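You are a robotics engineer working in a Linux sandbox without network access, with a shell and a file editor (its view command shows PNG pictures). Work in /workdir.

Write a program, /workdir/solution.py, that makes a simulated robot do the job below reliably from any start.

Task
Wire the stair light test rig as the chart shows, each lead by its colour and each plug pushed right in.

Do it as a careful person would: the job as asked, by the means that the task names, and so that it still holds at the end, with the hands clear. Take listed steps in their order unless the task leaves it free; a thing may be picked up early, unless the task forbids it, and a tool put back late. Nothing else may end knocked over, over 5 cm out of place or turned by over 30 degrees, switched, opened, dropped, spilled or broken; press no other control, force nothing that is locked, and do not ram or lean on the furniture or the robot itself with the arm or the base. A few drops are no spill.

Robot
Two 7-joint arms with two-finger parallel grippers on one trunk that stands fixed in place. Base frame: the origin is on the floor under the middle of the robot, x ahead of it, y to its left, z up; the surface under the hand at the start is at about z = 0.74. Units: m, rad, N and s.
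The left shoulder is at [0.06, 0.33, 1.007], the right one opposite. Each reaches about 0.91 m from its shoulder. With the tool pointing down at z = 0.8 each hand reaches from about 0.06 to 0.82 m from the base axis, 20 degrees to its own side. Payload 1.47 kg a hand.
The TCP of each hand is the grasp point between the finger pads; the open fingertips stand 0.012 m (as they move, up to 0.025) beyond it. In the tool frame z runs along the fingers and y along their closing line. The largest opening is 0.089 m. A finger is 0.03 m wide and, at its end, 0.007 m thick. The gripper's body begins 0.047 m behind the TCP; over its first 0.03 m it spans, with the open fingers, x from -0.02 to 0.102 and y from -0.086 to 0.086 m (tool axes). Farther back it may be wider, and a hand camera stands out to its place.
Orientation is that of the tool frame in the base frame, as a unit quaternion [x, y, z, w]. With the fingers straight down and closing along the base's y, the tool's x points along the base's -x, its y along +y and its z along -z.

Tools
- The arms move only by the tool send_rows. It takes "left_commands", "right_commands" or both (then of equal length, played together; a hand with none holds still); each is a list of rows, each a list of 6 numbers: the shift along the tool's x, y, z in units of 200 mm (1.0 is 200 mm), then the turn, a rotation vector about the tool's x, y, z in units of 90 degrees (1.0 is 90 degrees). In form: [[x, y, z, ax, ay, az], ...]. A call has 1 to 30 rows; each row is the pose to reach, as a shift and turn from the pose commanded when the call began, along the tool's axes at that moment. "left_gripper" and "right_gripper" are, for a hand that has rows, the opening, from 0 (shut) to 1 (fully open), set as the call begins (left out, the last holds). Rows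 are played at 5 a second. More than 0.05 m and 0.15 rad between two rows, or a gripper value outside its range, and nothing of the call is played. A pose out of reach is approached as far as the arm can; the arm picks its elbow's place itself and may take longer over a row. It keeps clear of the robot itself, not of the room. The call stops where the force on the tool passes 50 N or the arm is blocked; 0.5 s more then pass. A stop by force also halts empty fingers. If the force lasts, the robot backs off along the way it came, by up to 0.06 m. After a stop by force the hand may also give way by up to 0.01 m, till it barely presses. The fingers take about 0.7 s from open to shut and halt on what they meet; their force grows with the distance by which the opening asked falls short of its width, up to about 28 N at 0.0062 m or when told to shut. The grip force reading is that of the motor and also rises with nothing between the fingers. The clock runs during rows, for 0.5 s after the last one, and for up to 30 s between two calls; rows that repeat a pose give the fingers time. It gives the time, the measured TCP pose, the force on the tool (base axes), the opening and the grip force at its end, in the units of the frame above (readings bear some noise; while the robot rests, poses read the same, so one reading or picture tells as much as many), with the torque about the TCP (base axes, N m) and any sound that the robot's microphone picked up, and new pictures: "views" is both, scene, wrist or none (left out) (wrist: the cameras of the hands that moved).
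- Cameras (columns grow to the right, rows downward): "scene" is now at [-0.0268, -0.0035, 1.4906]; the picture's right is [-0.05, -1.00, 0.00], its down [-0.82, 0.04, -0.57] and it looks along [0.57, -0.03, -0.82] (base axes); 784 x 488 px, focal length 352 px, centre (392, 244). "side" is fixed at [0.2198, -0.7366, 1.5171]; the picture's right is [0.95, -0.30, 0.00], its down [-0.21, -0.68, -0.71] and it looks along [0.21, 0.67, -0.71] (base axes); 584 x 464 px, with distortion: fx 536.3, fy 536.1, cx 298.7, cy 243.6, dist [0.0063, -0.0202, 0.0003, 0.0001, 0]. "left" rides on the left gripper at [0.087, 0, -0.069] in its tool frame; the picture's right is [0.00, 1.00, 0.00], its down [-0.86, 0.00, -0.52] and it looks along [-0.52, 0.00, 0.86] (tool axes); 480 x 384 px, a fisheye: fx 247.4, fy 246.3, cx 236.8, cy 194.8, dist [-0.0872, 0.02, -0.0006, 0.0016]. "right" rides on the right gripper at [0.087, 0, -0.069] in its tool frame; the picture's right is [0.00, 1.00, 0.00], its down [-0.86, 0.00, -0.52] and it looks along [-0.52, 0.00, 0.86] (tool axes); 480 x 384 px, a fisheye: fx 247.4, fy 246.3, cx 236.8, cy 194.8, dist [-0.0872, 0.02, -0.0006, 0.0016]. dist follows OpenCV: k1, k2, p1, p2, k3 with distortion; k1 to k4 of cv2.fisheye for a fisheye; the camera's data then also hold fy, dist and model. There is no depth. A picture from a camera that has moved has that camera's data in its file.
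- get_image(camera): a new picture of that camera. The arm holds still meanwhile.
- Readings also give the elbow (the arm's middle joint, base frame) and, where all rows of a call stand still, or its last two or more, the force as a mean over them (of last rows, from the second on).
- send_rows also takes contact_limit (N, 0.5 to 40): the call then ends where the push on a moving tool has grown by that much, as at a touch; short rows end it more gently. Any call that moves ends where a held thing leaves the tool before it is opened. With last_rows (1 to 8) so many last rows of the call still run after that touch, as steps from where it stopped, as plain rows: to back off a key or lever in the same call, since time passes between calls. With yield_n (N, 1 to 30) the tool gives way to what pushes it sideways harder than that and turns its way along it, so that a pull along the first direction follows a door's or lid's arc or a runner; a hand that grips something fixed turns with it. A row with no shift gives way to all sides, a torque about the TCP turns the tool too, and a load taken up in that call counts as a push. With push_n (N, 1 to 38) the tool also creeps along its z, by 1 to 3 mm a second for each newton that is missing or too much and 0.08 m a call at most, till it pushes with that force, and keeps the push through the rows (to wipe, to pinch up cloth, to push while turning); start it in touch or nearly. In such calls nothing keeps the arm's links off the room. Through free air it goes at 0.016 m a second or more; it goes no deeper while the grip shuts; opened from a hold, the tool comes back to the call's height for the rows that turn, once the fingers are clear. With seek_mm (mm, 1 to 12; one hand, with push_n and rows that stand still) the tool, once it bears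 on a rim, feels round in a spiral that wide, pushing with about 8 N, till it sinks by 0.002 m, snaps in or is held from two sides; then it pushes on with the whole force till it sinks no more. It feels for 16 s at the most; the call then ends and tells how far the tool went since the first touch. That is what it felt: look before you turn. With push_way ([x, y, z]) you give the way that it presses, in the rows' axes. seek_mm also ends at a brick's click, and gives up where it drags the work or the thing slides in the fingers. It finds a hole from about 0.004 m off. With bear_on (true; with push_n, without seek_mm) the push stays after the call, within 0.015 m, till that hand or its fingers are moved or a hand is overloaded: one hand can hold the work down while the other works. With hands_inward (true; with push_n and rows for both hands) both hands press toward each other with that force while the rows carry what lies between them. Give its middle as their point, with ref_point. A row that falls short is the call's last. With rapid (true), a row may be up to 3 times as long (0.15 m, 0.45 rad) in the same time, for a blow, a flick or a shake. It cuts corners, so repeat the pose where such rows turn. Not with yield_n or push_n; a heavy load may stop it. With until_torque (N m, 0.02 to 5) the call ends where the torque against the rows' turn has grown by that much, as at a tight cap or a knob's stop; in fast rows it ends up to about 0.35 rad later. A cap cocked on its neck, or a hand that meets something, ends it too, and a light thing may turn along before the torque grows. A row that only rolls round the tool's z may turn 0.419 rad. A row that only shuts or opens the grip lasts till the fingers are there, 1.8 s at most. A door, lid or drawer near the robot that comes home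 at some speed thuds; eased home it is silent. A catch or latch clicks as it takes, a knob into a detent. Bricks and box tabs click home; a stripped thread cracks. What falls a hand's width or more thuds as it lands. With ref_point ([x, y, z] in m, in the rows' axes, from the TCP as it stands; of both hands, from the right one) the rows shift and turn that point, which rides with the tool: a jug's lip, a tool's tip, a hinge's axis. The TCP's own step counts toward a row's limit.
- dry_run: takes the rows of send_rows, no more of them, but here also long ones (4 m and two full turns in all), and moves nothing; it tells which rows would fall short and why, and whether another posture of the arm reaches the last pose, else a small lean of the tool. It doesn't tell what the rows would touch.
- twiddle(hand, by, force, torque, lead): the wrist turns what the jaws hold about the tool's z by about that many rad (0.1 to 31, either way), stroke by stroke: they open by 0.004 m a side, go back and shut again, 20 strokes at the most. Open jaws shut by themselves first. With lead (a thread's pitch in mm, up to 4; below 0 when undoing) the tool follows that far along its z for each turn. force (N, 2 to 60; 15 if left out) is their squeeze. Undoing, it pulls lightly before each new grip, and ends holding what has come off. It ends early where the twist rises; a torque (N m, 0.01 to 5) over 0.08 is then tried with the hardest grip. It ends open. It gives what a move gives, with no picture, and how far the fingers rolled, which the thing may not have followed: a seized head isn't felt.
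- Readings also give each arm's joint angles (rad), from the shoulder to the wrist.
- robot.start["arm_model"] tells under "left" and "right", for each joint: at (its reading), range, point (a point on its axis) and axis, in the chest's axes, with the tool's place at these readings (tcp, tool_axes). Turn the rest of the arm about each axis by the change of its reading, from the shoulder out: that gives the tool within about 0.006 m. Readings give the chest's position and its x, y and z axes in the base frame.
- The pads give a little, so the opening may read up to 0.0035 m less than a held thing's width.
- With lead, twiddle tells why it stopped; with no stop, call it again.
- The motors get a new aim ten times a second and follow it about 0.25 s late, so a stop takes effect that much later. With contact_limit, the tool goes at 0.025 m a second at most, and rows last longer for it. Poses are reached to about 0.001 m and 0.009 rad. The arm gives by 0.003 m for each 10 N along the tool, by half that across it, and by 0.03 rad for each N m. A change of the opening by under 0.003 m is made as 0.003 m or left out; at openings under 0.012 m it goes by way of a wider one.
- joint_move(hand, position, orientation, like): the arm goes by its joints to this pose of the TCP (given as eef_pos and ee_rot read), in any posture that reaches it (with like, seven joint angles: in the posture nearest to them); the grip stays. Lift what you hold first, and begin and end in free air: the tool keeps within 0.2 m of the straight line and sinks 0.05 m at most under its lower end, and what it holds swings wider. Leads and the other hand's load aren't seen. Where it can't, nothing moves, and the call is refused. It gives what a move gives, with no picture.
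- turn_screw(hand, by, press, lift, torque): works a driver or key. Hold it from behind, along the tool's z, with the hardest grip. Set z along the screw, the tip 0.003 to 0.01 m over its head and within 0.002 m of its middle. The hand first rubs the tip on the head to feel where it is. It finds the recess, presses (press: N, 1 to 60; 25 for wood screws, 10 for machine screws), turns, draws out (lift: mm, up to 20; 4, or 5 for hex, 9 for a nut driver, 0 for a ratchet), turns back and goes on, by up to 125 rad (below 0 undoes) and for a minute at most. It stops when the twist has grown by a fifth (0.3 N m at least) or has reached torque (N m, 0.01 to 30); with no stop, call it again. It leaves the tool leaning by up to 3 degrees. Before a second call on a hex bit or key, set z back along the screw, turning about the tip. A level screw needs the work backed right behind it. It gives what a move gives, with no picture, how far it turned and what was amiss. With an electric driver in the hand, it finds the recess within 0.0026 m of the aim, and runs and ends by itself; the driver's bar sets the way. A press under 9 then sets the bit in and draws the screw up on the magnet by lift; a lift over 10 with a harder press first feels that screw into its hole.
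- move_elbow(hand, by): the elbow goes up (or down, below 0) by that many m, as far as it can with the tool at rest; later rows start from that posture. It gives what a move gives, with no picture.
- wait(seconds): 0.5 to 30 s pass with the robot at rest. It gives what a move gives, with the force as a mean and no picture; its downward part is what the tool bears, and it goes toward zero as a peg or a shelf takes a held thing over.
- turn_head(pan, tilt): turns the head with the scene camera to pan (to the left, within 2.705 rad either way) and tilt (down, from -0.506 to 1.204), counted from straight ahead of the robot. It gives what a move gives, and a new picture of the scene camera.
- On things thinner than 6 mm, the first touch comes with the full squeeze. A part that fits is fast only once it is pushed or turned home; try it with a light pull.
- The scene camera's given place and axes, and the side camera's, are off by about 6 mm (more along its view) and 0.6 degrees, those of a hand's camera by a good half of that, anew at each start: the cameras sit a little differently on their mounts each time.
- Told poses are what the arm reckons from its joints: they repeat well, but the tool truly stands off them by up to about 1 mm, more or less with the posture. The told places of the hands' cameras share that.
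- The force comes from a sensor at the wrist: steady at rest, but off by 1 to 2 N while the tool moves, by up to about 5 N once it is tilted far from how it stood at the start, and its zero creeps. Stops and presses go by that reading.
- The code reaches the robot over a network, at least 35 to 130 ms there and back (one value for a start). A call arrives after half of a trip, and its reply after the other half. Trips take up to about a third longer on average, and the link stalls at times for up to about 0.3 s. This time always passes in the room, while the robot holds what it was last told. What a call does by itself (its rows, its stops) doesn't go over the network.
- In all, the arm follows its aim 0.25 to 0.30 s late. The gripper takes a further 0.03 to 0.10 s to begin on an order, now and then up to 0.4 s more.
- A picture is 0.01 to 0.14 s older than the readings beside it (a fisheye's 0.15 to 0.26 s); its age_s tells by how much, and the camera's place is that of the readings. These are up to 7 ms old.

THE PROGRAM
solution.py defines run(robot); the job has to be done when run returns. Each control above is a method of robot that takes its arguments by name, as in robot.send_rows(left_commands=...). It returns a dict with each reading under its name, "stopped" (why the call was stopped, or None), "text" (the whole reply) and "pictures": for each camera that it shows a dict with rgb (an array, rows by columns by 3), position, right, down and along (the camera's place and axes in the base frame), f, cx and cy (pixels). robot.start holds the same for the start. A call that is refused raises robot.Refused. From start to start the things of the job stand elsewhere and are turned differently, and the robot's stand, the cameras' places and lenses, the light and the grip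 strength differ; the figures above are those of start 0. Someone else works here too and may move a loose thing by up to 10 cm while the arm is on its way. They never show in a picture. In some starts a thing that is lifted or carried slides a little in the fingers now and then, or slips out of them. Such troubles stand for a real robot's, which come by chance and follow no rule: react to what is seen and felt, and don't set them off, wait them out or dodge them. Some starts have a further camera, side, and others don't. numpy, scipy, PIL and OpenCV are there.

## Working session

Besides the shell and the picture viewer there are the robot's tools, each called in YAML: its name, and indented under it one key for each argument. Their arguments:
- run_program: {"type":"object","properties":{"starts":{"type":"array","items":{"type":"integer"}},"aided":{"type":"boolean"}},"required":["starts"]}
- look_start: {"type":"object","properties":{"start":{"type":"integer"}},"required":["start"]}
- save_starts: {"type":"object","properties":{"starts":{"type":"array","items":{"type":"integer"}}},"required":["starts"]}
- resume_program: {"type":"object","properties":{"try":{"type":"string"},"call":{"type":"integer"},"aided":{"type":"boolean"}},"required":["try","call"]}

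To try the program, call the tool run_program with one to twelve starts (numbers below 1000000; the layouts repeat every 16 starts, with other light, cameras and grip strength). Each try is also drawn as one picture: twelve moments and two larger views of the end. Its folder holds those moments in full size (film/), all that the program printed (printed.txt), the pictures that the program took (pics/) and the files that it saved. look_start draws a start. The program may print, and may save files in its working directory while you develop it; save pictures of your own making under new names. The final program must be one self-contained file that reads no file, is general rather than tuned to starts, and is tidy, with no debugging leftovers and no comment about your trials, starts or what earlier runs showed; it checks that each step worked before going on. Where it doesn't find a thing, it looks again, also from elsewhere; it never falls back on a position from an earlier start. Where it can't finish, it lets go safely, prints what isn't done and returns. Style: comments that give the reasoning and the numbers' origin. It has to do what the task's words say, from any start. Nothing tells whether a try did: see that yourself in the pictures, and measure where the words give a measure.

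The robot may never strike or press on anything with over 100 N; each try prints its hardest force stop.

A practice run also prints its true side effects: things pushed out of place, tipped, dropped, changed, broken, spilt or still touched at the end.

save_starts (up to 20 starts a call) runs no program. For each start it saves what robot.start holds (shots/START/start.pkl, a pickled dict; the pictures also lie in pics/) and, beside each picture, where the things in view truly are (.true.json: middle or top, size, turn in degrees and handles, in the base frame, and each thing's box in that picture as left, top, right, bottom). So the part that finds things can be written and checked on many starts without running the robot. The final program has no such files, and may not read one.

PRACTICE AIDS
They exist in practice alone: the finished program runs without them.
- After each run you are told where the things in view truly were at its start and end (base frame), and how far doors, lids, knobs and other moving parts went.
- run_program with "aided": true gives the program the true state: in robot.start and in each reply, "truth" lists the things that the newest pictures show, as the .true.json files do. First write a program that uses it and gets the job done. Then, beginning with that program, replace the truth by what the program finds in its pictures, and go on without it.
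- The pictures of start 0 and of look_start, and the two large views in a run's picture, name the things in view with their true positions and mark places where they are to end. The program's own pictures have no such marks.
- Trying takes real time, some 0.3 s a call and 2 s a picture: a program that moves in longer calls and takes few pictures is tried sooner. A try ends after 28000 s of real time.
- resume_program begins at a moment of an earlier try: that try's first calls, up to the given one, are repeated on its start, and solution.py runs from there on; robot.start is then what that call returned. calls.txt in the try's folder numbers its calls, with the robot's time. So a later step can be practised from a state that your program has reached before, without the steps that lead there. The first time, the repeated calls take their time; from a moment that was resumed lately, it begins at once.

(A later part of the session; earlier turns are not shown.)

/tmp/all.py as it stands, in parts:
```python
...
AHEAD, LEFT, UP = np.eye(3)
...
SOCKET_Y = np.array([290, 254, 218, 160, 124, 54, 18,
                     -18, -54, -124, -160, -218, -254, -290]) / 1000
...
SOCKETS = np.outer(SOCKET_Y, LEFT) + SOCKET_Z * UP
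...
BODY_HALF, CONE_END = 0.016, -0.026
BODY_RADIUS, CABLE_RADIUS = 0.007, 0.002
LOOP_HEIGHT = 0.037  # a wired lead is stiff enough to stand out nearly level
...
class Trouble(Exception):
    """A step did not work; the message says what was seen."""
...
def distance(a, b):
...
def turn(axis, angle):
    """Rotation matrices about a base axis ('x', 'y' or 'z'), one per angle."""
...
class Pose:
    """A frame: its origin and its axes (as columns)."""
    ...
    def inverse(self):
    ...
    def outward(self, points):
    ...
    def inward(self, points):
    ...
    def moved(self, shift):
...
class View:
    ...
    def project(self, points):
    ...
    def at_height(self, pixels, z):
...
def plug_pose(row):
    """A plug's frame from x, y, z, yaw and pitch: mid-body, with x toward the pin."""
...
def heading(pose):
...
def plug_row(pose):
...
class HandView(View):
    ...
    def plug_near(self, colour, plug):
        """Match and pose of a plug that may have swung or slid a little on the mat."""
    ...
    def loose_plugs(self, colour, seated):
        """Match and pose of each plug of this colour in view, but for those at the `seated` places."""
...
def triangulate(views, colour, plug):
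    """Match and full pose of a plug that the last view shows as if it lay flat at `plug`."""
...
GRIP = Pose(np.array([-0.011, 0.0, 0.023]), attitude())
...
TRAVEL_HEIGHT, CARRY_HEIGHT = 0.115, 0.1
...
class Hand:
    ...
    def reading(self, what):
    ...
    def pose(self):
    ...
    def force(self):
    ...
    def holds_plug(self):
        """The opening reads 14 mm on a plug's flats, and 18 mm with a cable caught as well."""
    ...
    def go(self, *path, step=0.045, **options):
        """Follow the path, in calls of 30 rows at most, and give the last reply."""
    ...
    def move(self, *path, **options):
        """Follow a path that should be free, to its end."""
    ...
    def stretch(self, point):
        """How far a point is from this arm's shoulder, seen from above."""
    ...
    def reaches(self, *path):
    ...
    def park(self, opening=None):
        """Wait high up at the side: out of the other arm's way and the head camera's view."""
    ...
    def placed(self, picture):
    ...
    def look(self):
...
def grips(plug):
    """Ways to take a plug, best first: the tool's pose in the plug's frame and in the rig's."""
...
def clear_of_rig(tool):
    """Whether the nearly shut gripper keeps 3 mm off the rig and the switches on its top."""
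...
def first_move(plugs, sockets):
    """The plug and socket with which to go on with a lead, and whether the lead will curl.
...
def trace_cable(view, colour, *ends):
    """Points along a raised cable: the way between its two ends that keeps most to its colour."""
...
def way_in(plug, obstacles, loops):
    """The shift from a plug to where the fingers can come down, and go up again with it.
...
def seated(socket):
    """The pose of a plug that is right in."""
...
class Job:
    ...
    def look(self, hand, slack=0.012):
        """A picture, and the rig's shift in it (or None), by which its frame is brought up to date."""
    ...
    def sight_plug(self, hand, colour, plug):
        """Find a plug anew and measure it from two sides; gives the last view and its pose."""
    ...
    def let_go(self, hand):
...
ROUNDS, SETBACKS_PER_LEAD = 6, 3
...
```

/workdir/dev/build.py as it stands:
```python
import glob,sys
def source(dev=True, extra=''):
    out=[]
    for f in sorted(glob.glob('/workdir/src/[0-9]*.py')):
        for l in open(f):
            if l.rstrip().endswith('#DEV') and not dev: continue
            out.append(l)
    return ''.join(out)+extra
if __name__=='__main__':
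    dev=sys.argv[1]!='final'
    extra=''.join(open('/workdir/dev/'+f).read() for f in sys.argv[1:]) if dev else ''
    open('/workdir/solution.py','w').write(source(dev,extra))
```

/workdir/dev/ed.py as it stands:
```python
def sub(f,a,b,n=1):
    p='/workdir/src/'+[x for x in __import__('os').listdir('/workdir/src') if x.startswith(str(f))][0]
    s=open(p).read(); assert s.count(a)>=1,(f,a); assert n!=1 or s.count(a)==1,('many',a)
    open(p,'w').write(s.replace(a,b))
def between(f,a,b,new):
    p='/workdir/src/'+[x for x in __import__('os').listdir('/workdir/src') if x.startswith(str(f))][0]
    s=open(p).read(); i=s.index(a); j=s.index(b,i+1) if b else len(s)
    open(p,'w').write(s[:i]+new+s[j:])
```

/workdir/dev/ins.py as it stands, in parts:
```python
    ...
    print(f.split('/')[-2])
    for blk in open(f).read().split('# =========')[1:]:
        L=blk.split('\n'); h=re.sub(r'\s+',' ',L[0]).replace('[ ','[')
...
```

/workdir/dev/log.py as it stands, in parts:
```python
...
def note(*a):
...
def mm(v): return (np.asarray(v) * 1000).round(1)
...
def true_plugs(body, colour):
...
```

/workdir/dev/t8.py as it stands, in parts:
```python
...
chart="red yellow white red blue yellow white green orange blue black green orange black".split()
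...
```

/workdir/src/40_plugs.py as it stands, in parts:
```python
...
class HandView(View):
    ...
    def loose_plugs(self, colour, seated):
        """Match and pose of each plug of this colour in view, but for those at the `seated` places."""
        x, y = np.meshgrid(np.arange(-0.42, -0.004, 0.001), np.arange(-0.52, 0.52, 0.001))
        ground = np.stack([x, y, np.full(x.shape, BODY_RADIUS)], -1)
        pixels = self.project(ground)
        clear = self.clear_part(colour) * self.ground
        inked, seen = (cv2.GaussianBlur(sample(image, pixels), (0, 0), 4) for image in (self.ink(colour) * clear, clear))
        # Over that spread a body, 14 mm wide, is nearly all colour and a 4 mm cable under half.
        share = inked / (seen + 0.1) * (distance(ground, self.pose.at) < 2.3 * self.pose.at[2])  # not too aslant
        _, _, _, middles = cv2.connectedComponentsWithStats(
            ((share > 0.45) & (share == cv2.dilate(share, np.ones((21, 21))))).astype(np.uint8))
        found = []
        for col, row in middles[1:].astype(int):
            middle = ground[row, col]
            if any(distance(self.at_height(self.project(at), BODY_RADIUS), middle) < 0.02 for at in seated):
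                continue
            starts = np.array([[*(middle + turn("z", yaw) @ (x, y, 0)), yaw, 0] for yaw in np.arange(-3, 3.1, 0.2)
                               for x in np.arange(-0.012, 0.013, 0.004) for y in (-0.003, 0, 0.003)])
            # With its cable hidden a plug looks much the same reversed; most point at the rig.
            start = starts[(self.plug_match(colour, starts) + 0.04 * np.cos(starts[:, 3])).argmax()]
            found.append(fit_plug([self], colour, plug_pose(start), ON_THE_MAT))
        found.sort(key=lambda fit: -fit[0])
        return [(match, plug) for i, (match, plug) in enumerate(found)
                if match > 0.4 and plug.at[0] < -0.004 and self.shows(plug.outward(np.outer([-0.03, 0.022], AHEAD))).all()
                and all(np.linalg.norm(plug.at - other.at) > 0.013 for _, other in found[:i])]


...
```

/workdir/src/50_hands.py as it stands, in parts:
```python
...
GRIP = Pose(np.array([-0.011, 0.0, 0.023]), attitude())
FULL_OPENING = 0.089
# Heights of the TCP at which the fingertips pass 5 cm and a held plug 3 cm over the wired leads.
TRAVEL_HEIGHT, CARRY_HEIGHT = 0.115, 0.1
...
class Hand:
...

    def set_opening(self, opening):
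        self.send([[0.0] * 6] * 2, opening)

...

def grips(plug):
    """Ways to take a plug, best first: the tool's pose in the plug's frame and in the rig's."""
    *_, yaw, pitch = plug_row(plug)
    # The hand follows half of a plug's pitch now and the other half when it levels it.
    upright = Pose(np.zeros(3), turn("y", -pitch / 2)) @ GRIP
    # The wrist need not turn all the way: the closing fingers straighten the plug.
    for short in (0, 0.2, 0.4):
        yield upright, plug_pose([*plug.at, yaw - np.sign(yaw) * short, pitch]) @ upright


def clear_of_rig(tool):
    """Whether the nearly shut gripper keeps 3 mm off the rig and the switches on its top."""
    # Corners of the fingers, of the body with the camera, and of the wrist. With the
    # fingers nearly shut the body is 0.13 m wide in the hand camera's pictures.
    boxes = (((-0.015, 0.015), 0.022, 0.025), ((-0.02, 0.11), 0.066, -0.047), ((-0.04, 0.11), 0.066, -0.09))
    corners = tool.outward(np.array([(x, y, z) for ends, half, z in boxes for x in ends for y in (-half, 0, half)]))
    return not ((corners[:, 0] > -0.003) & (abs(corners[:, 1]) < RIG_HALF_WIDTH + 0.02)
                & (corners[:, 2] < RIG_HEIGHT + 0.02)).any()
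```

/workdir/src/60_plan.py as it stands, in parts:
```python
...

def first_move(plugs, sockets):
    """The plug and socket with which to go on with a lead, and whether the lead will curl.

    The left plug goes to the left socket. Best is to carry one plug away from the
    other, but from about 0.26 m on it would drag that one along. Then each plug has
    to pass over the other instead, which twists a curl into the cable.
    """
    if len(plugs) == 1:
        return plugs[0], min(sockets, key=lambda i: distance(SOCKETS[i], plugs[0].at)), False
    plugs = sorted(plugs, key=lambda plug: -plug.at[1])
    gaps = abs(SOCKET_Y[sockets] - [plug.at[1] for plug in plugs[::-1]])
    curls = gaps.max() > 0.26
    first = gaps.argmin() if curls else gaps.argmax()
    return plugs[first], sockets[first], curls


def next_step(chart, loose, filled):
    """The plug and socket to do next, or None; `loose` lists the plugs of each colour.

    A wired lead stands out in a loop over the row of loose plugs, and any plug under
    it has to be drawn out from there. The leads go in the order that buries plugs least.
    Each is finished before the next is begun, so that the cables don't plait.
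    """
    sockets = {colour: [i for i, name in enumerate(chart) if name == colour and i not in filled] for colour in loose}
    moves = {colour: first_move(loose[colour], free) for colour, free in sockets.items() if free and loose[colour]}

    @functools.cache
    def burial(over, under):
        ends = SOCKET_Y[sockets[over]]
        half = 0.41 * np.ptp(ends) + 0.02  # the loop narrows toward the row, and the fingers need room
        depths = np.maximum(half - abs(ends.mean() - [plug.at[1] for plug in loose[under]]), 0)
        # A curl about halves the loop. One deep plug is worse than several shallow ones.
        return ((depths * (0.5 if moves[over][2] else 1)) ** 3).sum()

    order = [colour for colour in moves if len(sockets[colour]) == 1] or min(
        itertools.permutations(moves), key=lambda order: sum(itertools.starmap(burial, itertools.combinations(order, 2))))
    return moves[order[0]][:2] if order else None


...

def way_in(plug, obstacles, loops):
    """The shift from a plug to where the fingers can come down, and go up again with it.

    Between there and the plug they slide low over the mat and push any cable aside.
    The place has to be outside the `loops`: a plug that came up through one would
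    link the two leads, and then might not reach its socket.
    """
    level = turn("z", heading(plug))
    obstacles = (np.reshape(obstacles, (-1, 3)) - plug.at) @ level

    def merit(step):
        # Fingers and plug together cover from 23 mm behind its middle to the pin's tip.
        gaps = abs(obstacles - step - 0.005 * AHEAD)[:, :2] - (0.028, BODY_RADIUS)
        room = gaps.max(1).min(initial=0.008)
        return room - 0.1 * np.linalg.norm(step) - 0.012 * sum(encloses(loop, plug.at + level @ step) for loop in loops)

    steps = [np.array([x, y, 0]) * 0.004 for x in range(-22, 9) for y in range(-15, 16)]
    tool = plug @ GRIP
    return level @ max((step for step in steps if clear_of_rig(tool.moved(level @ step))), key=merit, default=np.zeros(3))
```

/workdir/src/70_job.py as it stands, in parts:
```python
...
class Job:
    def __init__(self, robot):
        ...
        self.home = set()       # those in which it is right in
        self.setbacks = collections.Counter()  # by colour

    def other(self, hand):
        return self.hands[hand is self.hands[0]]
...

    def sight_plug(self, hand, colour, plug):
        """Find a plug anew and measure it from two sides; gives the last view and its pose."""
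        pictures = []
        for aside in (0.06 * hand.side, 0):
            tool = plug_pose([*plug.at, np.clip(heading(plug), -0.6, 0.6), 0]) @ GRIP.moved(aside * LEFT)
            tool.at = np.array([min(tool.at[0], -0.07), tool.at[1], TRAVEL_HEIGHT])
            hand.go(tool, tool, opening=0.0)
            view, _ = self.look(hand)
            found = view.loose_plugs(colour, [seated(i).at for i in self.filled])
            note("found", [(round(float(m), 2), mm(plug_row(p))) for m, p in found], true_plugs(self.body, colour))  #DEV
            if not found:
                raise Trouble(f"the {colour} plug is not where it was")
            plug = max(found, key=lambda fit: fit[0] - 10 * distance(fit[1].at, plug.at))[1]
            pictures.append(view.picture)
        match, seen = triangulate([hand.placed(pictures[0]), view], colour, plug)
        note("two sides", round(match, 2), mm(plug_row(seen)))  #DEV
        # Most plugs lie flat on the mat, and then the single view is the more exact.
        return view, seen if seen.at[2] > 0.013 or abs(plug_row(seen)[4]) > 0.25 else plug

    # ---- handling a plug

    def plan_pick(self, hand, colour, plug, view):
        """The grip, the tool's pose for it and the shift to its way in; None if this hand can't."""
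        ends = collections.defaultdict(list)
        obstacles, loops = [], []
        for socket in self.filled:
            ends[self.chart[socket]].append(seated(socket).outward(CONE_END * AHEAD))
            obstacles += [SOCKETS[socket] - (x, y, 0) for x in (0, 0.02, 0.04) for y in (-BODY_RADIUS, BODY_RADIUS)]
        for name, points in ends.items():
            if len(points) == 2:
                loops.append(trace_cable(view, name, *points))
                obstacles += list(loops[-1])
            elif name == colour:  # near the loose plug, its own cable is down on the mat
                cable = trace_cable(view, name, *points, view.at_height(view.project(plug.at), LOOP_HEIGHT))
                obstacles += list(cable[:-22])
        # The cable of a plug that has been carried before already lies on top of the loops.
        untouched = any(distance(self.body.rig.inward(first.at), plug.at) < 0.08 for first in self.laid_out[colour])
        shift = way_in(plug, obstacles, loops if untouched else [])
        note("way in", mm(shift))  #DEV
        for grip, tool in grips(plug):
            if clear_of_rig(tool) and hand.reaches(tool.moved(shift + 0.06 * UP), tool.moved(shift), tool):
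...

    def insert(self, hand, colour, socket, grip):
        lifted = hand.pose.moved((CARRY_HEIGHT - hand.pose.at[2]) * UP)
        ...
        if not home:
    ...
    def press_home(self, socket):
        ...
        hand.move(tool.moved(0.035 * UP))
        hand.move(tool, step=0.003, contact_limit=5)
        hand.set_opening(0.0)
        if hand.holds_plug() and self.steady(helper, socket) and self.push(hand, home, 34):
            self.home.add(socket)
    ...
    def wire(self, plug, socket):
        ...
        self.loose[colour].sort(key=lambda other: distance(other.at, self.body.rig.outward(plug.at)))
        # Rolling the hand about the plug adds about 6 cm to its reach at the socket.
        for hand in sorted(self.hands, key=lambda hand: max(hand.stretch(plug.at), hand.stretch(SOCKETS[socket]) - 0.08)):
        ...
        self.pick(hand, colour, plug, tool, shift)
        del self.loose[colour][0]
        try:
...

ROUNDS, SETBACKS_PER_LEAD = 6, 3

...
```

View /workdir/v/a.png

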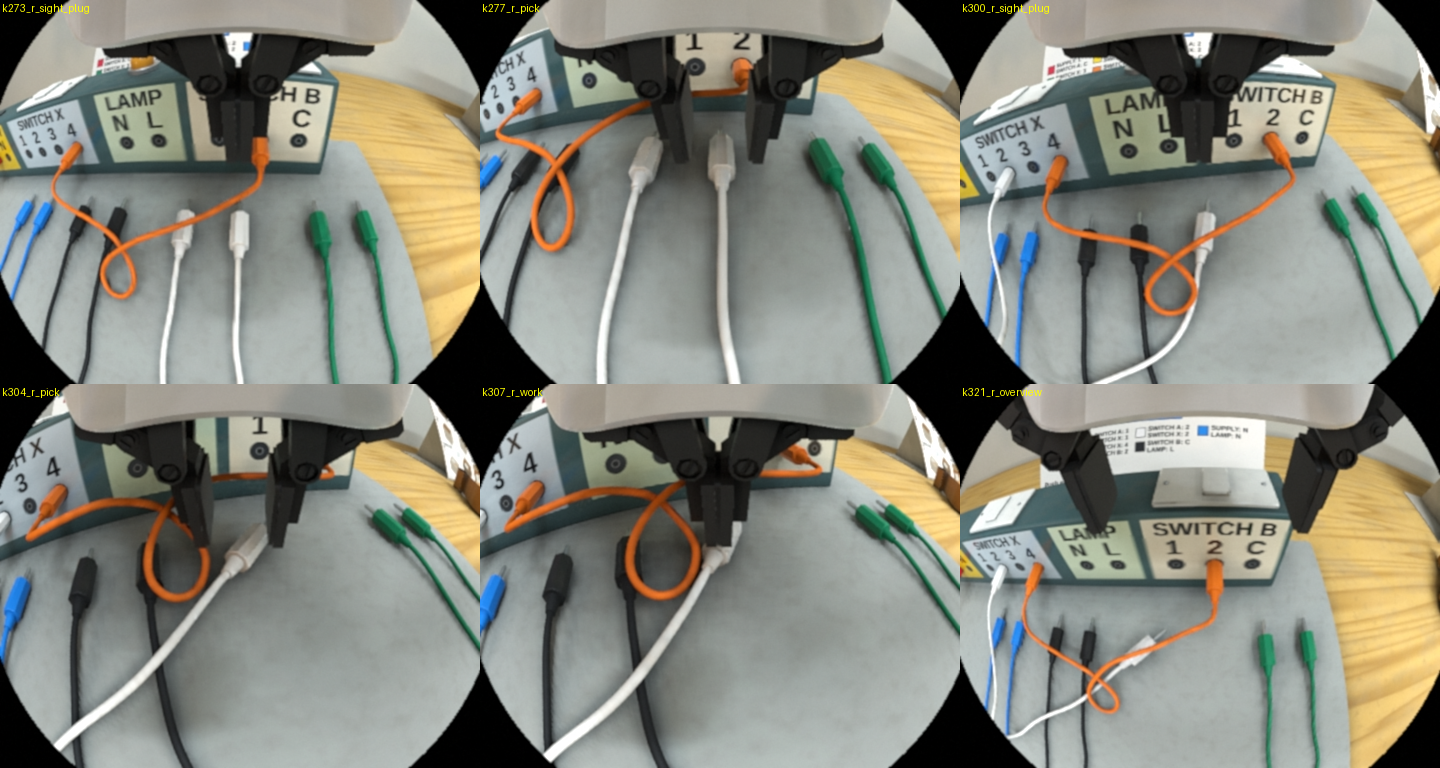

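```bash
cd /workdir/dev; cat > /tmp/e1.py <<'EOF'
from ed import *
between(60,'def first_move','def next_step','''def first_move(plugs, sockets):
    """The plug and socket with which to go on with a lead, and whether the lead will curl.

    Best is to carry one plug well away from the other, but from about 0.24 m on it
    would drag that one along. If both sockets are that far off, each plug has to pass
    over the other instead, which twists a curl into the cable.
    """
    if len(plugs) == 1:
        return plugs[0], min(sockets, key=lambda i: distance(SOCKETS[i], plugs[0].at)), False
    moves = []
    for (plug, other), socket in itertools.product(itertools.permutations(plugs), sockets):
        gap = (SOCKET_Y[socket] - other.at[1]) * np.sign(plug.at[1] - other.at[1])
        moves.append((gap if 0 < gap < 0.24 else -abs(gap), (plug, socket, gap < 0)))
    return max(moves, key=lambda move: move[0])[1]


''')
sub(60,'def way_in(plug, obstacles, loops):','def way_in(plug, obstacles, loops, ahead):')
sub(60,'''link the two leads, and then might not reach its socket.
''','''link the two leads, and then might not reach its socket. It is `ahead` of the
    plug at the most.
''')
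sub(60,'steps = [np.array([x, y, 0]) * 0.004 for x in range(-22, 9) for y in range(-15, 16)]','steps = [np.array([x, y, 0]) for x in np.arange(ahead, -0.09, -0.004) for y in np.arange(-0.06, 0.061, 0.004)]')
sub(40,'if match > 0.4 and','if match > 0.5 and')
sub(50,'''FULL_OPENING = 0.089
''','''TAIL_GRIP = GRIP.moved(-0.03 * AHEAD)  # on the cone and the cable, only to draw a plug out
FULL_OPENING = 0.089
PICK_OPENING = 0.028  # 7 mm of play on either side, and 16 mm to a neighbour in the row
HOVER = 0.016 * UP  # so far over a grip, the fingertips pass over plugs and over no raised cable
''')
between(50,'def grips(plug)','def clear_of_rig','''def grips(plug, hold):
    """Ways to take a plug, best first: the tool's pose in the plug's frame and in the rig's."""
    *_, yaw, pitch = plug_row(plug)
    # The hand follows half of a plug's pitch now and the other half when it levels it.
    grip = Pose(np.zeros(3), turn("y", -pitch / 2)) @ hold
    # The wrist need not turn all the way: the closing fingers straighten the plug.
    for short in (0, 0.2, 0.4):
        yield grip, plug_pose([*plug.at, yaw - np.sign(yaw) * short, pitch]) @ grip


def clear_of_plugs(tool, sockets):
    """Whether the fingers, open to take a plug, miss the plugs in these sockets."""
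    points = tool.inward(SOCKETS[sorted(sockets), None] - np.outer([0.01, 0.025, 0.04], AHEAD))
    # At that height a finger is 30 mm wide and 15 mm thick.
    return not (abs(points[..., :2]) - BODY_RADIUS < (0.015, PICK_OPENING / 2 + 0.015)).all(-1).any()


''')
between(70,'    def sight_plug','    def insert','''    def sight_plug(self, hand, colour, plug):
        """Find a plug anew and measure it from two sides; gives the last view and its pose."""
        showing = []
        for aside in (0.06 * hand.side, 0):
            tool = plug_pose([*plug.at, np.clip(heading(plug), -0.6, 0.6), 0]) @ GRIP.moved(aside * LEFT)
            tool.at = np.array([min(tool.at[0], -0.07), tool.at[1], TRAVEL_HEIGHT])
            hand.go(tool, tool, opening=0.0)
            view, _ = self.look(hand)
            found = view.loose_plugs(colour, [seated(i).at for i in self.filled])
            note("found", [(round(float(m), 2), mm(plug_row(p))) for m, p in found], true_plugs(self.body, colour))  #DEV
            if found:
                plug = max(found, key=lambda fit: fit[0] - 10 * distance(fit[1].at, plug.at))[1]
                showing.append(view.picture)
        if not showing:
            raise Trouble(f"the {colour} plug is not where it was")
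        if len(showing) == 2:
            match, seen = triangulate([hand.placed(showing[0]), view], colour, plug)
            note("two sides", round(match, 2), mm(plug_row(seen)))  #DEV
            # Most plugs lie flat on the mat, and then the single view is the more exact.
            if match > 0.5 and (seen.at[2] > 0.013 or abs(plug_row(seen)[4]) > 0.25):
                plug = seen
        return view, plug

    # ---- handling a plug

    def cables_near(self, colour, plug, view):
        """Points on the raised cables, and the loops through which this plug must not come up."""
        ends = collections.defaultdict(list)
        obstacles, loops = [], []
        for socket in self.filled:
            ends[self.chart[socket]].append(seated(socket).outward(CONE_END * AHEAD))
            obstacles += [SOCKETS[socket] - (x, y, 0) for x in (0, 0.02, 0.04) for y in (-BODY_RADIUS, BODY_RADIUS)]
        for name, points in ends.items():
            if len(points) == 2:
                loops.append(trace_cable(view, name, *points))
                obstacles += list(loops[-1])
            elif name == colour:  # near the loose plug, its own cable is down on the mat
                cable = trace_cable(view, name, *points, view.at_height(view.project(plug.at), LOOP_HEIGHT))
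                obstacles += list(cable[:-22])
        # The cable of a plug that has been carried before already lies on top of the loops.
        untouched = any(distance(self.body.rig.inward(first.at), plug.at) < 0.08 for first in self.laid_out[colour])
        return obstacles, loops if untouched else []

    def choose_grip(self, hand, plug, hold, shift=0):
        """The best grip for which this hand has room and reach, and the tool's pose for it; or None."""
        return next(((grip, tool) for grip, tool in grips(plug, hold)
                     if clear_of_rig(tool) and clear_of_plugs(tool, self.filled)
                     and hand.reaches(tool.moved(shift + 0.06 * UP), tool.moved(shift), tool)), None)

    def fetch(self, hands, colour, plug, hold):
        """Take a plug with the first hand that can and bring it clear; gives the hand and its grip."""
        for hand in hands:
            self.other(hand).park()
            view, plug = self.sight_plug(hand, colour, plug)
            shift = way_in(plug, *self.cables_near(colour, plug, view), ahead=0.032 if hold is GRIP else -0.04)
            note("way in", mm(shift))  #DEV
            choice = self.choose_grip(hand, plug, hold, shift)
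            if choice:
                break
        else:
            raise Trouble(f"neither hand can get at the {colour} plug")
        grip, tool = choice
        entry = tool.moved(shift + HOVER)
        hand.move(entry.moved(0.045 * UP))
        hand.move(entry, tool.moved(HOVER), step=0.005, contact_limit=5)
        hand.set_opening(PICK_OPENING)
        # A cable that is pushed aside may take the plug's own along, and so swing the plug.
        for _ in range(4):
            match, seen = hand.look().plug_near(colour, plug)
            x, y, _, yaw, _ = abs(plug_row(plug.inverse() @ seen))
            note("low", round(match, 2), mm(plug_row(plug.inverse() @ seen)))  #DEV
            if match < 0.45 or (x < 0.005 and y < 0.004 and yaw < 0.12):  # this view's scatter
                break
            choice = self.choose_grip(hand, seen, hold)
            if not choice:
                raise Trouble(f"the {colour} plug swung out of the {hand.name} hand's reach")
            plug, (grip, tool) = seen, choice
            hand.move(tool.moved(HOVER), tool.moved(HOVER), contact_limit=5)
        hand.lower(tool)
        hand.set_opening(0.0)
        hand.look()  #DEV
        if not (hand.holds_plug() if hold is GRIP else hand.reading("width") > 0.001):
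            raise Trouble(f"the fingers shut to {1000 * hand.reading('width'):.0f} mm, not on the {colour} plug alone")
        hand.move(tool.moved(HOVER), entry, contact_limit=6)
        return hand, grip

    def draw_out(self, colour, plug):
        """Draw a plug back by its tail and lay it straight, with more room about it; gives its new pose."""
        hand, grip = self.fetch(sorted(self.hands, key=lambda hand: hand.stretch(plug.at)), colour, plug, TAIL_GRIP)
        plug = plug_pose([*(hand.pose @ grip.inverse()).at[:2], BODY_RADIUS, 0, 0])
        hand.go((plug @ grip).moved(HOVER), plug @ grip, contact_limit=5)
        self.let_go(hand)
        return plug

''')
between(70,'        # Rolling the hand about the plug adds','        del self.loose[colour][0]','''        if colour in self.awkward:
            self.awkward.remove(colour)
            plug = self.draw_out(colour, plug)
        # Rolling the hand about the plug adds about 8 cm to its reach at the socket.
        hands = sorted(self.hands, key=lambda hand: max(hand.stretch(plug.at), hand.stretch(SOCKETS[socket]) - 0.08))
        self.awkward.add(colour)
        hand, grip = self.fetch(hands, colour, plug, GRIP)
        self.awkward.remove(colour)
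''')
sub(70,'''        self.setbacks = collections.Counter()  # by colour
''','''        self.setbacks = collections.Counter()  # by colour
        self.awkward = set()    # colours whose plug could not be taken as it lay
''')
sub(70,'''        hand.move(tool, step=0.003, contact_limit=5)
        hand.set_opening(0.0)
        if hand.holds_plug() and''','''        hand.lower(tool)
        hand.set_opening(0.0)
        if hand.holds_plug() and''')
sub(50,'''    def set_opening(self''','''    def lower(self, tool):
        """Ease the open fingers down round a plug. They lengthen as they shut, so they must touch nothing."""
        free = self.force[2]
        if self.go(tool, step=0.003, contact_limit=6)["stopped"] or self.force[2] > free + 3:
            raise Trouble(f"the {self.name} hand's fingers came down on something")

    def set_opening(self''')
sub(70,'ROUNDS, SETBACKS_PER_LEAD = 6, 3','ROUNDS, SETBACKS_PER_LEAD = 9, 4')
EOF
python3 /tmp/e1.py 2>&1 || (cp /tmp/e1.py . && python3 e1.py && rm e1.py); python3 t8.py | sort | uniq -c; python3 build.py log.py; python3 lint.py
```

```text
Traceback (most recent call last):
  File "/tmp/e1.py", line 1, in <module>
    from ed import *
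ModuleNotFoundError: No module named 'ed'
      1 ora236>-54 red129>290 yel303>254 whi-236>18 bla-130>-290 blu-23>-124 gre-301>-218 0.0
      1 ora236>-54 red130>290 yel302>254 whi-236>18 bla-130>-290 blu-21>-124 gre-304>-218 0.0
      1 ora237>-54 red128>290 yel302>254 whi-236>18 bla-128>-290 blu-20>-124 gre-306>-218 0.0
      1 ora237>-54 red131>290 yel301>254 whi-238>18 bla-129>-290 blu-20>-124 gre-303>-218 0.0
      1 ora238>-54 red128>290 yel300>254 whi-238>18 bla-130>-290 blu-22>-124 gre-302>-218 0.0
      1 ora238>-54 red132>290 yel303>254 whi-237>18 bla-132>-290 blu-20>-124 gre-304>-218 0.0
      1 ora239>-54 red129>290 yel302>254 whi-238>18 bla-132>-290 blu-21>-124 gre-305>-218 0.0
      1 ora239>-54 red129>290 yel303>254 whi-236>18 bla-131>-290 blu-20>-124 gre-302>-218 0.0
      1 ora239>-54 red130>290 yel300>254 whi-237>18 bla-129>-290 blu23>124 gre-303>-218 0.0
      1 ora239>-54 red130>290 yel303>254 whi-238>18 bla-128>-290 blu19>124 gre-303>-218 0.0
      1 ora239>-54 red132>290 yel302>254 whi-240>18 bla-129>-290 blu-20>-124 gre-302>-218 0.0
      1 ora240>-54 red133>290 yel303>254 whi-239>18 bla-127>-290 blu-21>-124 gre-303>-218 0.0
undefined set()
unused set()
longest 304 lines 1316
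```

run_program:
  starts: [19,57,42,91]
  aided: true

```text
start 19: the program ran to its end; ended at 1082 s after 664 calls; force stops 0; side effects: none; picture: runs/009_start19/film.png
truly, at the start (base frame, m): red lead middle [0.534, 0.133, 0.751]; red plug middle [0.652, 0.155, 0.755], turned 89.0 degrees; red plug middle [0.652, 0.111, 0.755], turned 89.0 degrees; yellow lead middle [0.536, 0.349, 0.751]; yellow plug middle [0.654, 0.371, 0.755], turned 89.0 degrees; yellow plug middle [0.654, 0.327, 0.755], turned 89.0 degrees; white lead middle [0.53, -0.19, 0.751]; white plug middle [0.649, -0.169, 0.755], turned 89.0 degrees; white plug middle [0.649, -0.213, 0.755], turned 89.0 degrees; blue lead middle [0.532, 0.026, 0.751]; blue plug middle [0.651, 0.047, 0.755], turned 89.0 degrees; blue plug middle [0.651, 0.003, 0.755], turned 89.0 degrees; green lead middle [0.529, -0.298, 0.751]; green plug middle [0.648, -0.277, 0.755], turned 89.0 degrees; green plug middle [0.648, -0.321, 0.755], turned 89.0 degrees; orange lead middle [0.535, 0.241, 0.751]
truly, at the end (base frame, m): red lead middle [0.601, 0.241, 0.77]; red plug middle [0.715, 0.313, 0.79], turned 90.0 degrees; red plug middle [0.713, 0.184, 0.79], turned 89.0 degrees; yellow lead middle [0.625, 0.183, 0.773]; yellow plug middle [0.713, 0.078, 0.79], turned 89.0 degrees; yellow plug middle [0.714, 0.277, 0.79], turned 90.0 degrees; white lead middle [0.634, 0.144, 0.779]; white plug middle [0.715, 0.241, 0.79], turned -89.0 degrees; white plug middle [0.712, 0.042, 0.79], turned 89.0 degrees; blue lead middle [0.616, 0.026, 0.772]; blue plug middle [0.714, 0.147, 0.79], turned 90.0 degrees; blue plug middle [0.711, -0.1, 0.79], turned 89.0 degrees; green lead middle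 [0.62, -0.094, 0.775]; green plug middle [0.711, -0.194, 0.79], turned 89.0 degrees; green plug middle [0.712, 0.005, 0.79], turned 90.0 degrees; orange lead middle [0.646, -0.129, 0.774]
Looking again: the left hand can't bring the orange plug to its socket as it holds it.
Looking again: the right hand's fingers came down on something.
Looking again: the left hand's fingers came down on something.
Looking again: the rig is nowhere to be seen.
Looking again: the rig is nowhere to be seen.
Looking again: the rig is nowhere to be seen.
Looking again: the rig is nowhere to be seen.
Looking again: the rig is nowhere to be seen.
home 14

start 57: the program ran to its end; ended at 1110 s after 727 calls; force stops 0; side effects: none; picture: runs/009_start57/film.png
truly, at the start (base frame, m): red lead middle [0.376, 0.128, 0.751]; red plug middle [0.494, 0.15, 0.755], turned 90.0 degrees; red plug middle [0.494, 0.106, 0.755], turned 90.0 degrees; yellow lead middle [0.376, 0.344, 0.751]; yellow plug middle [0.494, 0.366, 0.755], turned 90.0 degrees; yellow plug middle [0.494, 0.322, 0.755], turned 90.0 degrees; white lead middle [0.375, -0.196, 0.751]; white plug middle [0.494, -0.174, 0.755], turned 90.0 degrees; white plug middle [0.494, -0.218, 0.755], turned 90.0 degrees; blue lead middle [0.375, 0.02, 0.751]; blue plug middle [0.494, 0.042, 0.755], turned 90.0 degrees; blue plug middle [0.494, -0.002, 0.755], turned 90.0 degrees; green lead middle [0.375, -0.304, 0.751]; green plug middle [0.494, -0.282, 0.755], turned 90.0 degrees; green plug middle [0.494, -0.326, 0.755], turned 90.0 degrees; orange lead middle [0.376, 0.236, 0.751]
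truly, at the end (base frame, m): red lead middle [0.446, 0.236, 0.769]; red plug middle [0.559, 0.31, 0.79], turned 90.0 degrees; red plug middle [0.558, 0.18, 0.79], turned 90.0 degrees; yellow lead middle [0.469, 0.178, 0.773]; yellow plug middle [0.558, 0.074, 0.79], turned 89.0 degrees; yellow plug middle [0.558, 0.273, 0.79], turned 90.0 degrees; white lead middle [0.477, 0.139, 0.778]; white plug middle [0.559, 0.237, 0.79], turned -89.0 degrees; white plug middle [0.558, 0.038, 0.79], turned 89.0 degrees; blue lead middle [0.461, 0.023, 0.772]; blue plug middle [0.559, 0.144, 0.79], turned 90.0 degrees; blue plug middle [0.557, -0.104, 0.79], turned 89.0 degrees; green lead middle [0.465, -0.098, 0.776]; green plug middle [0.555, -0.198, 0.79], turned 89.0 degrees; green plug middle [0.557, 0.001, 0.79], turned 90.0 degrees; orange lead middle [0.484, -0.137, 0.775]
Looking again: the yellow plug did not snap home.
Looking again: the yellow plug did not snap home.
Looking again: the white plug did not snap home.
Looking again: the white plug did not snap home.
Looking again: the right hand's fingers came down on something.
Looking again: the right hand's fingers came down on something.
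Looking again: the right hand's fingers came down on something.
Looking again: the right hand's fingers came down on something.
home 12

start 42: the program ran to its end; ended at 672 s after 429 calls; force stops 0; side effects: rig case tipped; rig case was pushed out of place; rig orange lead is still touched; picture: runs/009_start42/film.png
truly, at the start (base frame, m): red lead middle [0.476, 0.078, 0.751]; red plug middle [0.594, 0.1, 0.755], turned 90.0 degrees; red plug middle [0.594, 0.056, 0.755], turned 90.0 degrees; yellow lead middle [0.476, 0.294, 0.751]; yellow plug middle [0.594, 0.316, 0.755], turned 90.0 degrees; yellow plug middle [0.594, 0.272, 0.755], turned 90.0 degrees; white lead middle [0.475, -0.246, 0.751]; white plug middle [0.594, -0.224, 0.755], turned 90.0 degrees; white plug middle [0.594, -0.268, 0.755], turned 90.0 degrees; blue lead middle [0.475, -0.03, 0.751]; blue plug middle [0.594, -0.008, 0.755], turned 90.0 degrees; blue plug middle [0.594, -0.052, 0.755], turned 90.0 degrees; green lead middle [0.475, -0.354, 0.751]; green plug middle [0.594, -0.332, 0.755], turned 90.0 degrees; green plug middle [0.594, -0.376, 0.755], turned 90.0 degrees; orange lead middle [0.476, 0.186, 0.751]
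truly, at the end (base frame, m): red lead middle [0.533, -0.241, 0.953]; red plug middle [0.559, -0.184, 0.832], turned 82.0 degrees; red plug middle [0.54, -0.312, 0.848], turned 84.0 degrees; yellow lead middle [0.526, -0.302, 0.934]; yellow plug middle [0.524, -0.416, 0.86], turned 83.0 degrees; yellow plug middle [0.554, -0.219, 0.837], turned 82.0 degrees; white lead middle [0.528, -0.339, 0.93]; white plug middle [0.549, -0.255, 0.841], turned 163.0 degrees; white plug middle [0.519, -0.451, 0.864], turned 86.0 degrees; blue lead middle [0.401, -0.042, 0.751]; blue plug middle [0.51, -0.058, 0.755], turned 58.0 degrees; blue plug middle [0.505, -0.116, 0.755], turned 53.0 degrees; green lead middle [0.333, -0.365, 0.748]; green plug middle [0.442, -0.343, 0.756], turned 82.0 degrees; green plug middle [0.458, -0.389, 0.756], turned 86.0 degrees; orange lead middle [0.494, -0.596, 0.979]
Looking again: the right hand's fingers came down on something.
Looking again: the right hand's fingers came down on something.
Looking again: the right hand's fingers came down on something.
Looking again: the rig is nowhere to be seen.
Looking again: the rig is nowhere to be seen.
Looking again: the rig is nowhere to be seen.
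Looking again: the rig is nowhere to be seen.
Looking again: the rig is nowhere to be seen.
Looking again: the rig is nowhere to be seen.
home 8

start 91: the program ran to its end; ended at 1024 s after 660 calls; force stops 0; side effects: none; picture: runs/009_start91/film.png
truly, at the start (base frame, m): red lead middle [0.526, 0.178, 0.751]; red plug middle [0.644, 0.2, 0.755], turned 90.0 degrees; red plug middle [0.644, 0.156, 0.755], turned 90.0 degrees; yellow lead middle [0.526, 0.394, 0.751]; yellow plug middle [0.644, 0.416, 0.755], turned 90.0 degrees; yellow plug middle [0.644, 0.372, 0.755], turned 90.0 degrees; white lead middle [0.525, -0.146, 0.751]; white plug middle [0.644, -0.124, 0.755], turned 90.0 degrees; white plug middle [0.644, -0.168, 0.755], turned 90.0 degrees; blue lead middle [0.525, 0.07, 0.751]; blue plug middle [0.644, 0.092, 0.755], turned 90.0 degrees; blue plug middle [0.644, 0.048, 0.755], turned 90.0 degrees; green lead middle [0.525, -0.254, 0.751]; green plug middle [0.644, -0.232, 0.755], turned 90.0 degrees; green plug middle [0.644, -0.276, 0.755], turned 90.0 degrees; orange lead middle [0.526, 0.286, 0.751]
truly, at the end (base frame, m): red lead middle [0.592, 0.286, 0.769]; red plug middle [0.705, 0.36, 0.79], turned 90.0 degrees; red plug middle [0.704, 0.23, 0.79], turned 90.0 degrees; yellow lead middle [0.615, 0.228, 0.773]; yellow plug middle [0.705, 0.125, 0.79], turned 89.0 degrees; yellow plug middle [0.705, 0.324, 0.79], turned 90.0 degrees; white lead middle [0.623, 0.189, 0.779]; white plug middle [0.704, 0.288, 0.79], turned -88.0 degrees; white plug middle [0.704, 0.088, 0.79], turned 90.0 degrees; blue lead middle [0.608, 0.072, 0.773]; blue plug middle [0.704, 0.194, 0.79], turned 90.0 degrees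; blue plug middle [0.705, -0.054, 0.79], turned 90.0 degrees; green lead middle [0.614, -0.049, 0.777]; green plug middle [0.705, -0.148, 0.79], turned 90.0 degrees; green plug middle [0.705, 0.052, 0.79], turned 90.0 degrees; orange lead middle [0.638, -0.083, 0.777]
Looking again: the rig is nowhere to be seen.
Looking again: the rig is nowhere to be seen.
Looking again: the rig is nowhere to be seen.
Looking again: the rig is nowhere to be seen.
Looking again: the rig is nowhere to be seen.
Looking again: the rig is nowhere to be seen.
Looking again: the rig is nowhere to be seen.
Looking again: the rig is nowhere to be seen.
home 14
```

View /workdir/runs/009_start42/film.png

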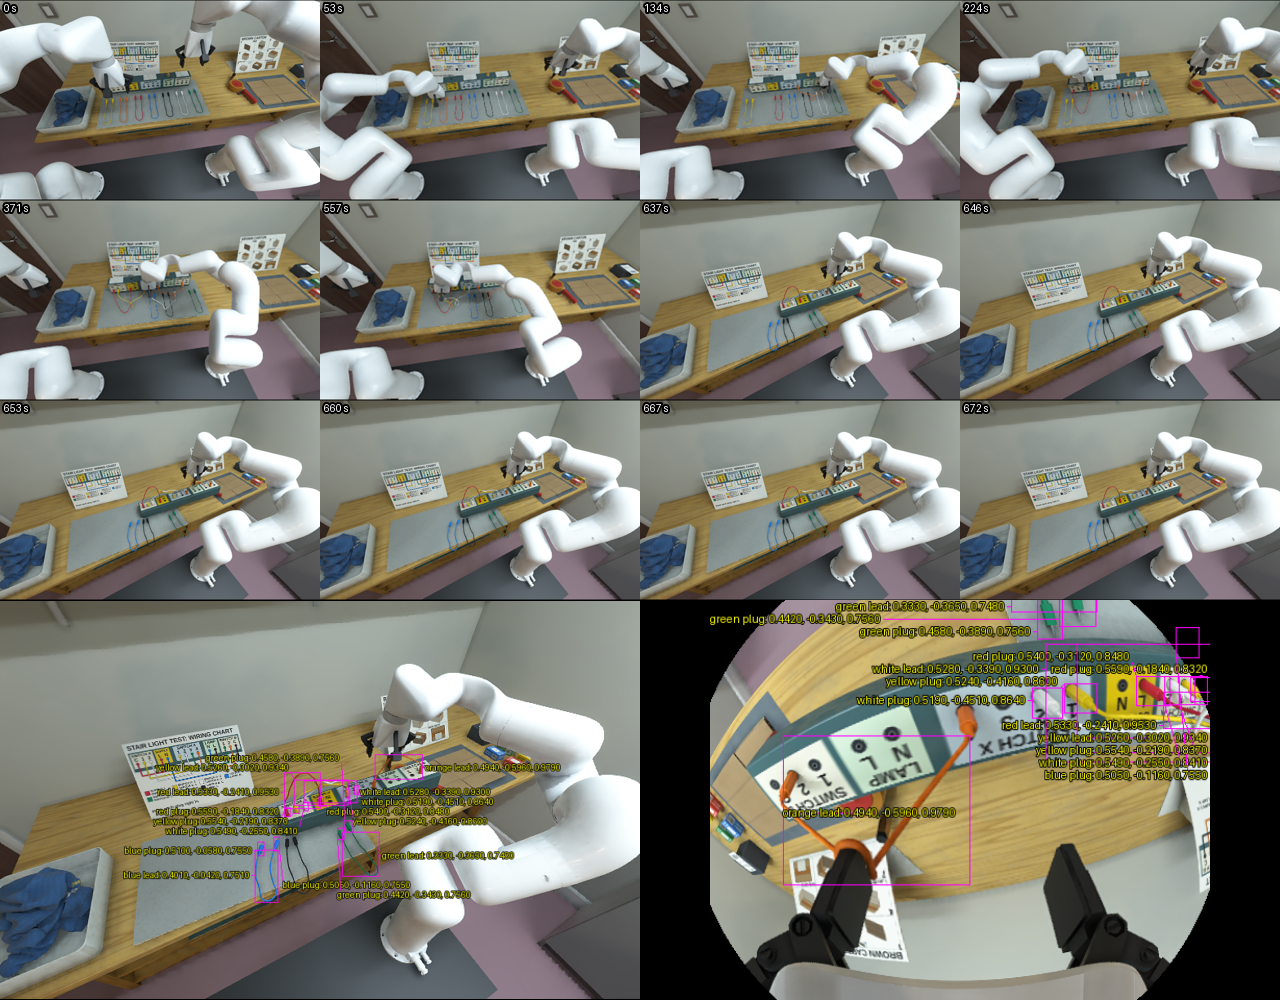

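```bash
cd /workdir; for r in 42 57 19 91; do echo == $r; grep -n "TROUBLE\|=========" runs/009_start$r/log.txt | cut -c1-110 | sed 's/  # =========//' | tr '\n' ';'; echo; done
```

```text
== 42
32: orange [-75.2 237.8   7. ] -54.0;76: orange [-74.7 194.2   7. ] -254.0;117: red [-75.2 131.3   7. ] 290.0;161: red [-76.2  86.1   7. ] 160.0;200: yellow [-77.  301.9   7. ] 254.0;242: yellow [-77. 346.   7.] 54.0;286: yellow press 54.0;309: white [ -75.1 -238.7    7. ] 18.0;353: white press 18.0;378: white [ -76.  -193.4    7. ] 218.0;401:  # TROUBLE the right hand's fingers came down on something;437: white [ -76.1 -185.7    7. ] 218.0;460:  # TROUBLE the right hand's fingers came down on something;496: white [ -77.2 -185.9    7. ] 218.0;541: white press 218.0;564: black [ -77.  -126.9    7. ] -290.0;583:  # TROUBLE the right hand's fingers came down on something;598:  # TROUBLE the rig is nowhere to be seen;609:  # TROUBLE the rig is nowhere to be seen;620:  # TROUBLE the rig is nowhere to be seen;631:  # TROUBLE the rig is nowhere to be seen;642:  # TROUBLE the rig is nowhere to be seen;653:  # TROUBLE the rig is nowhere to be seen;
== 57
28: orange [-75.2 237.2   7. ] -54.0;72: orange [-76.6 191.6   7. ] -254.0;114: red [-76.5 129.6   7. ] 290.0;154: red [-76.8  85.    7. ] 160.0;194: yellow [-75.7 300.6   7. ] 254.0;234: yellow press 254.0;264:  # TROUBLE the yellow plug did not snap home;298: yellow press 254.0;327:  # TROUBLE the yellow plug did not snap home;361: yellow press 254.0;390: yellow [-72.6 350.9   7. ] 54.0;430: white [ -76.5 -238.7    7. ] 18.0;471: white [ -76.9 -194.7    7. ] 218.0;519: white press 218.0;551:  # TROUBLE the white plug did not snap home;590: white press 218.0;618:  # TROUBLE the white plug did not snap home;655: white press 218.0;683: black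 [ -75.4 -128.9    7. ] -290.0;702:  # TROUBLE the right hand's fingers came down on something;739: black [ -75.4 -128.3    7. ] -290.0;758:  # TROUBLE the right hand's fingers came down on something;795: black [ -75.8 -128.6    7. ] -290.0;813:  # TROUBLE the right hand's fingers came down on something;850: black [ -74.6 -128.9    7. ] -290.0;868:  # TROUBLE the right hand's fingers came down on something;905: blue [-77.4  22.1   7. ] 124.0;946: blue press 124.0;969: blue [-77.1 -22.5   7. ] -124.0;1014: blue press -124.0;1040: green [ -75.9 -303.4    7. ] -218.0;1079: green [ -75.8 -346.     7. ] -18.0;
== 19
28: orange [-75.8 238.1   7. ] -54.0;71: orange press -54.0;95: orange [-75.7 194.6   7. ] -254.0;123:  # TROUBLE the left hand can't bring the orange plug to its socket as it holds it;153: orange [-80.4  61.5   7. ] -254.0;171:  # TROUBLE the right hand's fingers came down on something;201: orange [-80.3  61.2   7. ] -254.0;219:  # TROUBLE the left hand's fingers came down on something;249: orange [-77.4  59.5   7. ] -254.0;290: orange press -254.0;315: red [-74.3 131.7   7. ] 290.0;355: red [-75.3  86.4   7. ] 160.0;398: yellow [-75.8 303.6   7. ] 254.0;439: yellow press 254.0;461: yellow [-75.1 346.4   7. ] 54.0;502: yellow press 54.0;524: white [ -74.9 -236.     7. ] 18.0;564: white [ -75.1 -193.     7. ] 218.0;605: white press 218.0;633: black [ -75.2 -128.5    7. ] -290.0;673: black [-75.2 -85.    7. ] -160.0;727: blue [-76.1 -19.6   7. ] -124.0;768: blue [-75.1  22.4   7. ] 124.0;812: green [ -75.9 -300.4    7. ] -218.0;851: green press -218.0;879: green [ -76.3 -343.     7. ] -18.0;931:  # TROUBLE the rig is nowhere to be seen;942:  # TROUBLE the rig is nowhere to be seen;953:  # TROUBLE the rig is nowhere to be seen;964:  # TROUBLE the rig is nowhere to be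 seen;975:  # TROUBLE the rig is nowhere to be seen;
== 91
28: orange [-74.8 237.8   7. ] -54.0;71: orange press -54.0;94: orange [-74.6 195.8   7. ] -254.0;144: orange press -254.0;167: red [-74.2 131.6   7. ] 290.0;208: red press 290.0;232: red [-76.5  87.3   7. ] 160.0;272: red press 160.0;294: yellow [-75.4 302.3   7. ] 254.0;333: yellow press 254.0;356: yellow [-76.4 346.3   7. ] 54.0;400: white [ -76.3 -238.3    7. ] 18.0;442: white press 18.0;464: white [ -77.1 -195.     7. ] 218.0;511: black [ -77.6 -130.1    7. ] -290.0;554: black press -290.0;577: black [-76.9 -84.7   7. ] -160.0;617: blue [-76.3 -21.2   7. ] -124.0;661: blue press -124.0;685: blue [-76.5  22.6   7. ] 124.0;726: green [ -77.1 -301.9    7. ] -218.0;766: green press -218.0;790: green [ -77.7 -345.1    7. ] -18.0;844:  # TROUBLE the rig is nowhere to be seen;855:  # TROUBLE the rig is nowhere to be seen;866:  # TROUBLE the rig is nowhere to be seen;877:  # TROUBLE the rig is nowhere to be seen;888:  # TROUBLE the rig is nowhere to be seen;899:  # TROUBLE the rig is nowhere to be seen;910:  # TROUBLE the rig is nowhere to be seen;921:  # TROUBLE the rig is nowhere to be seen;
```

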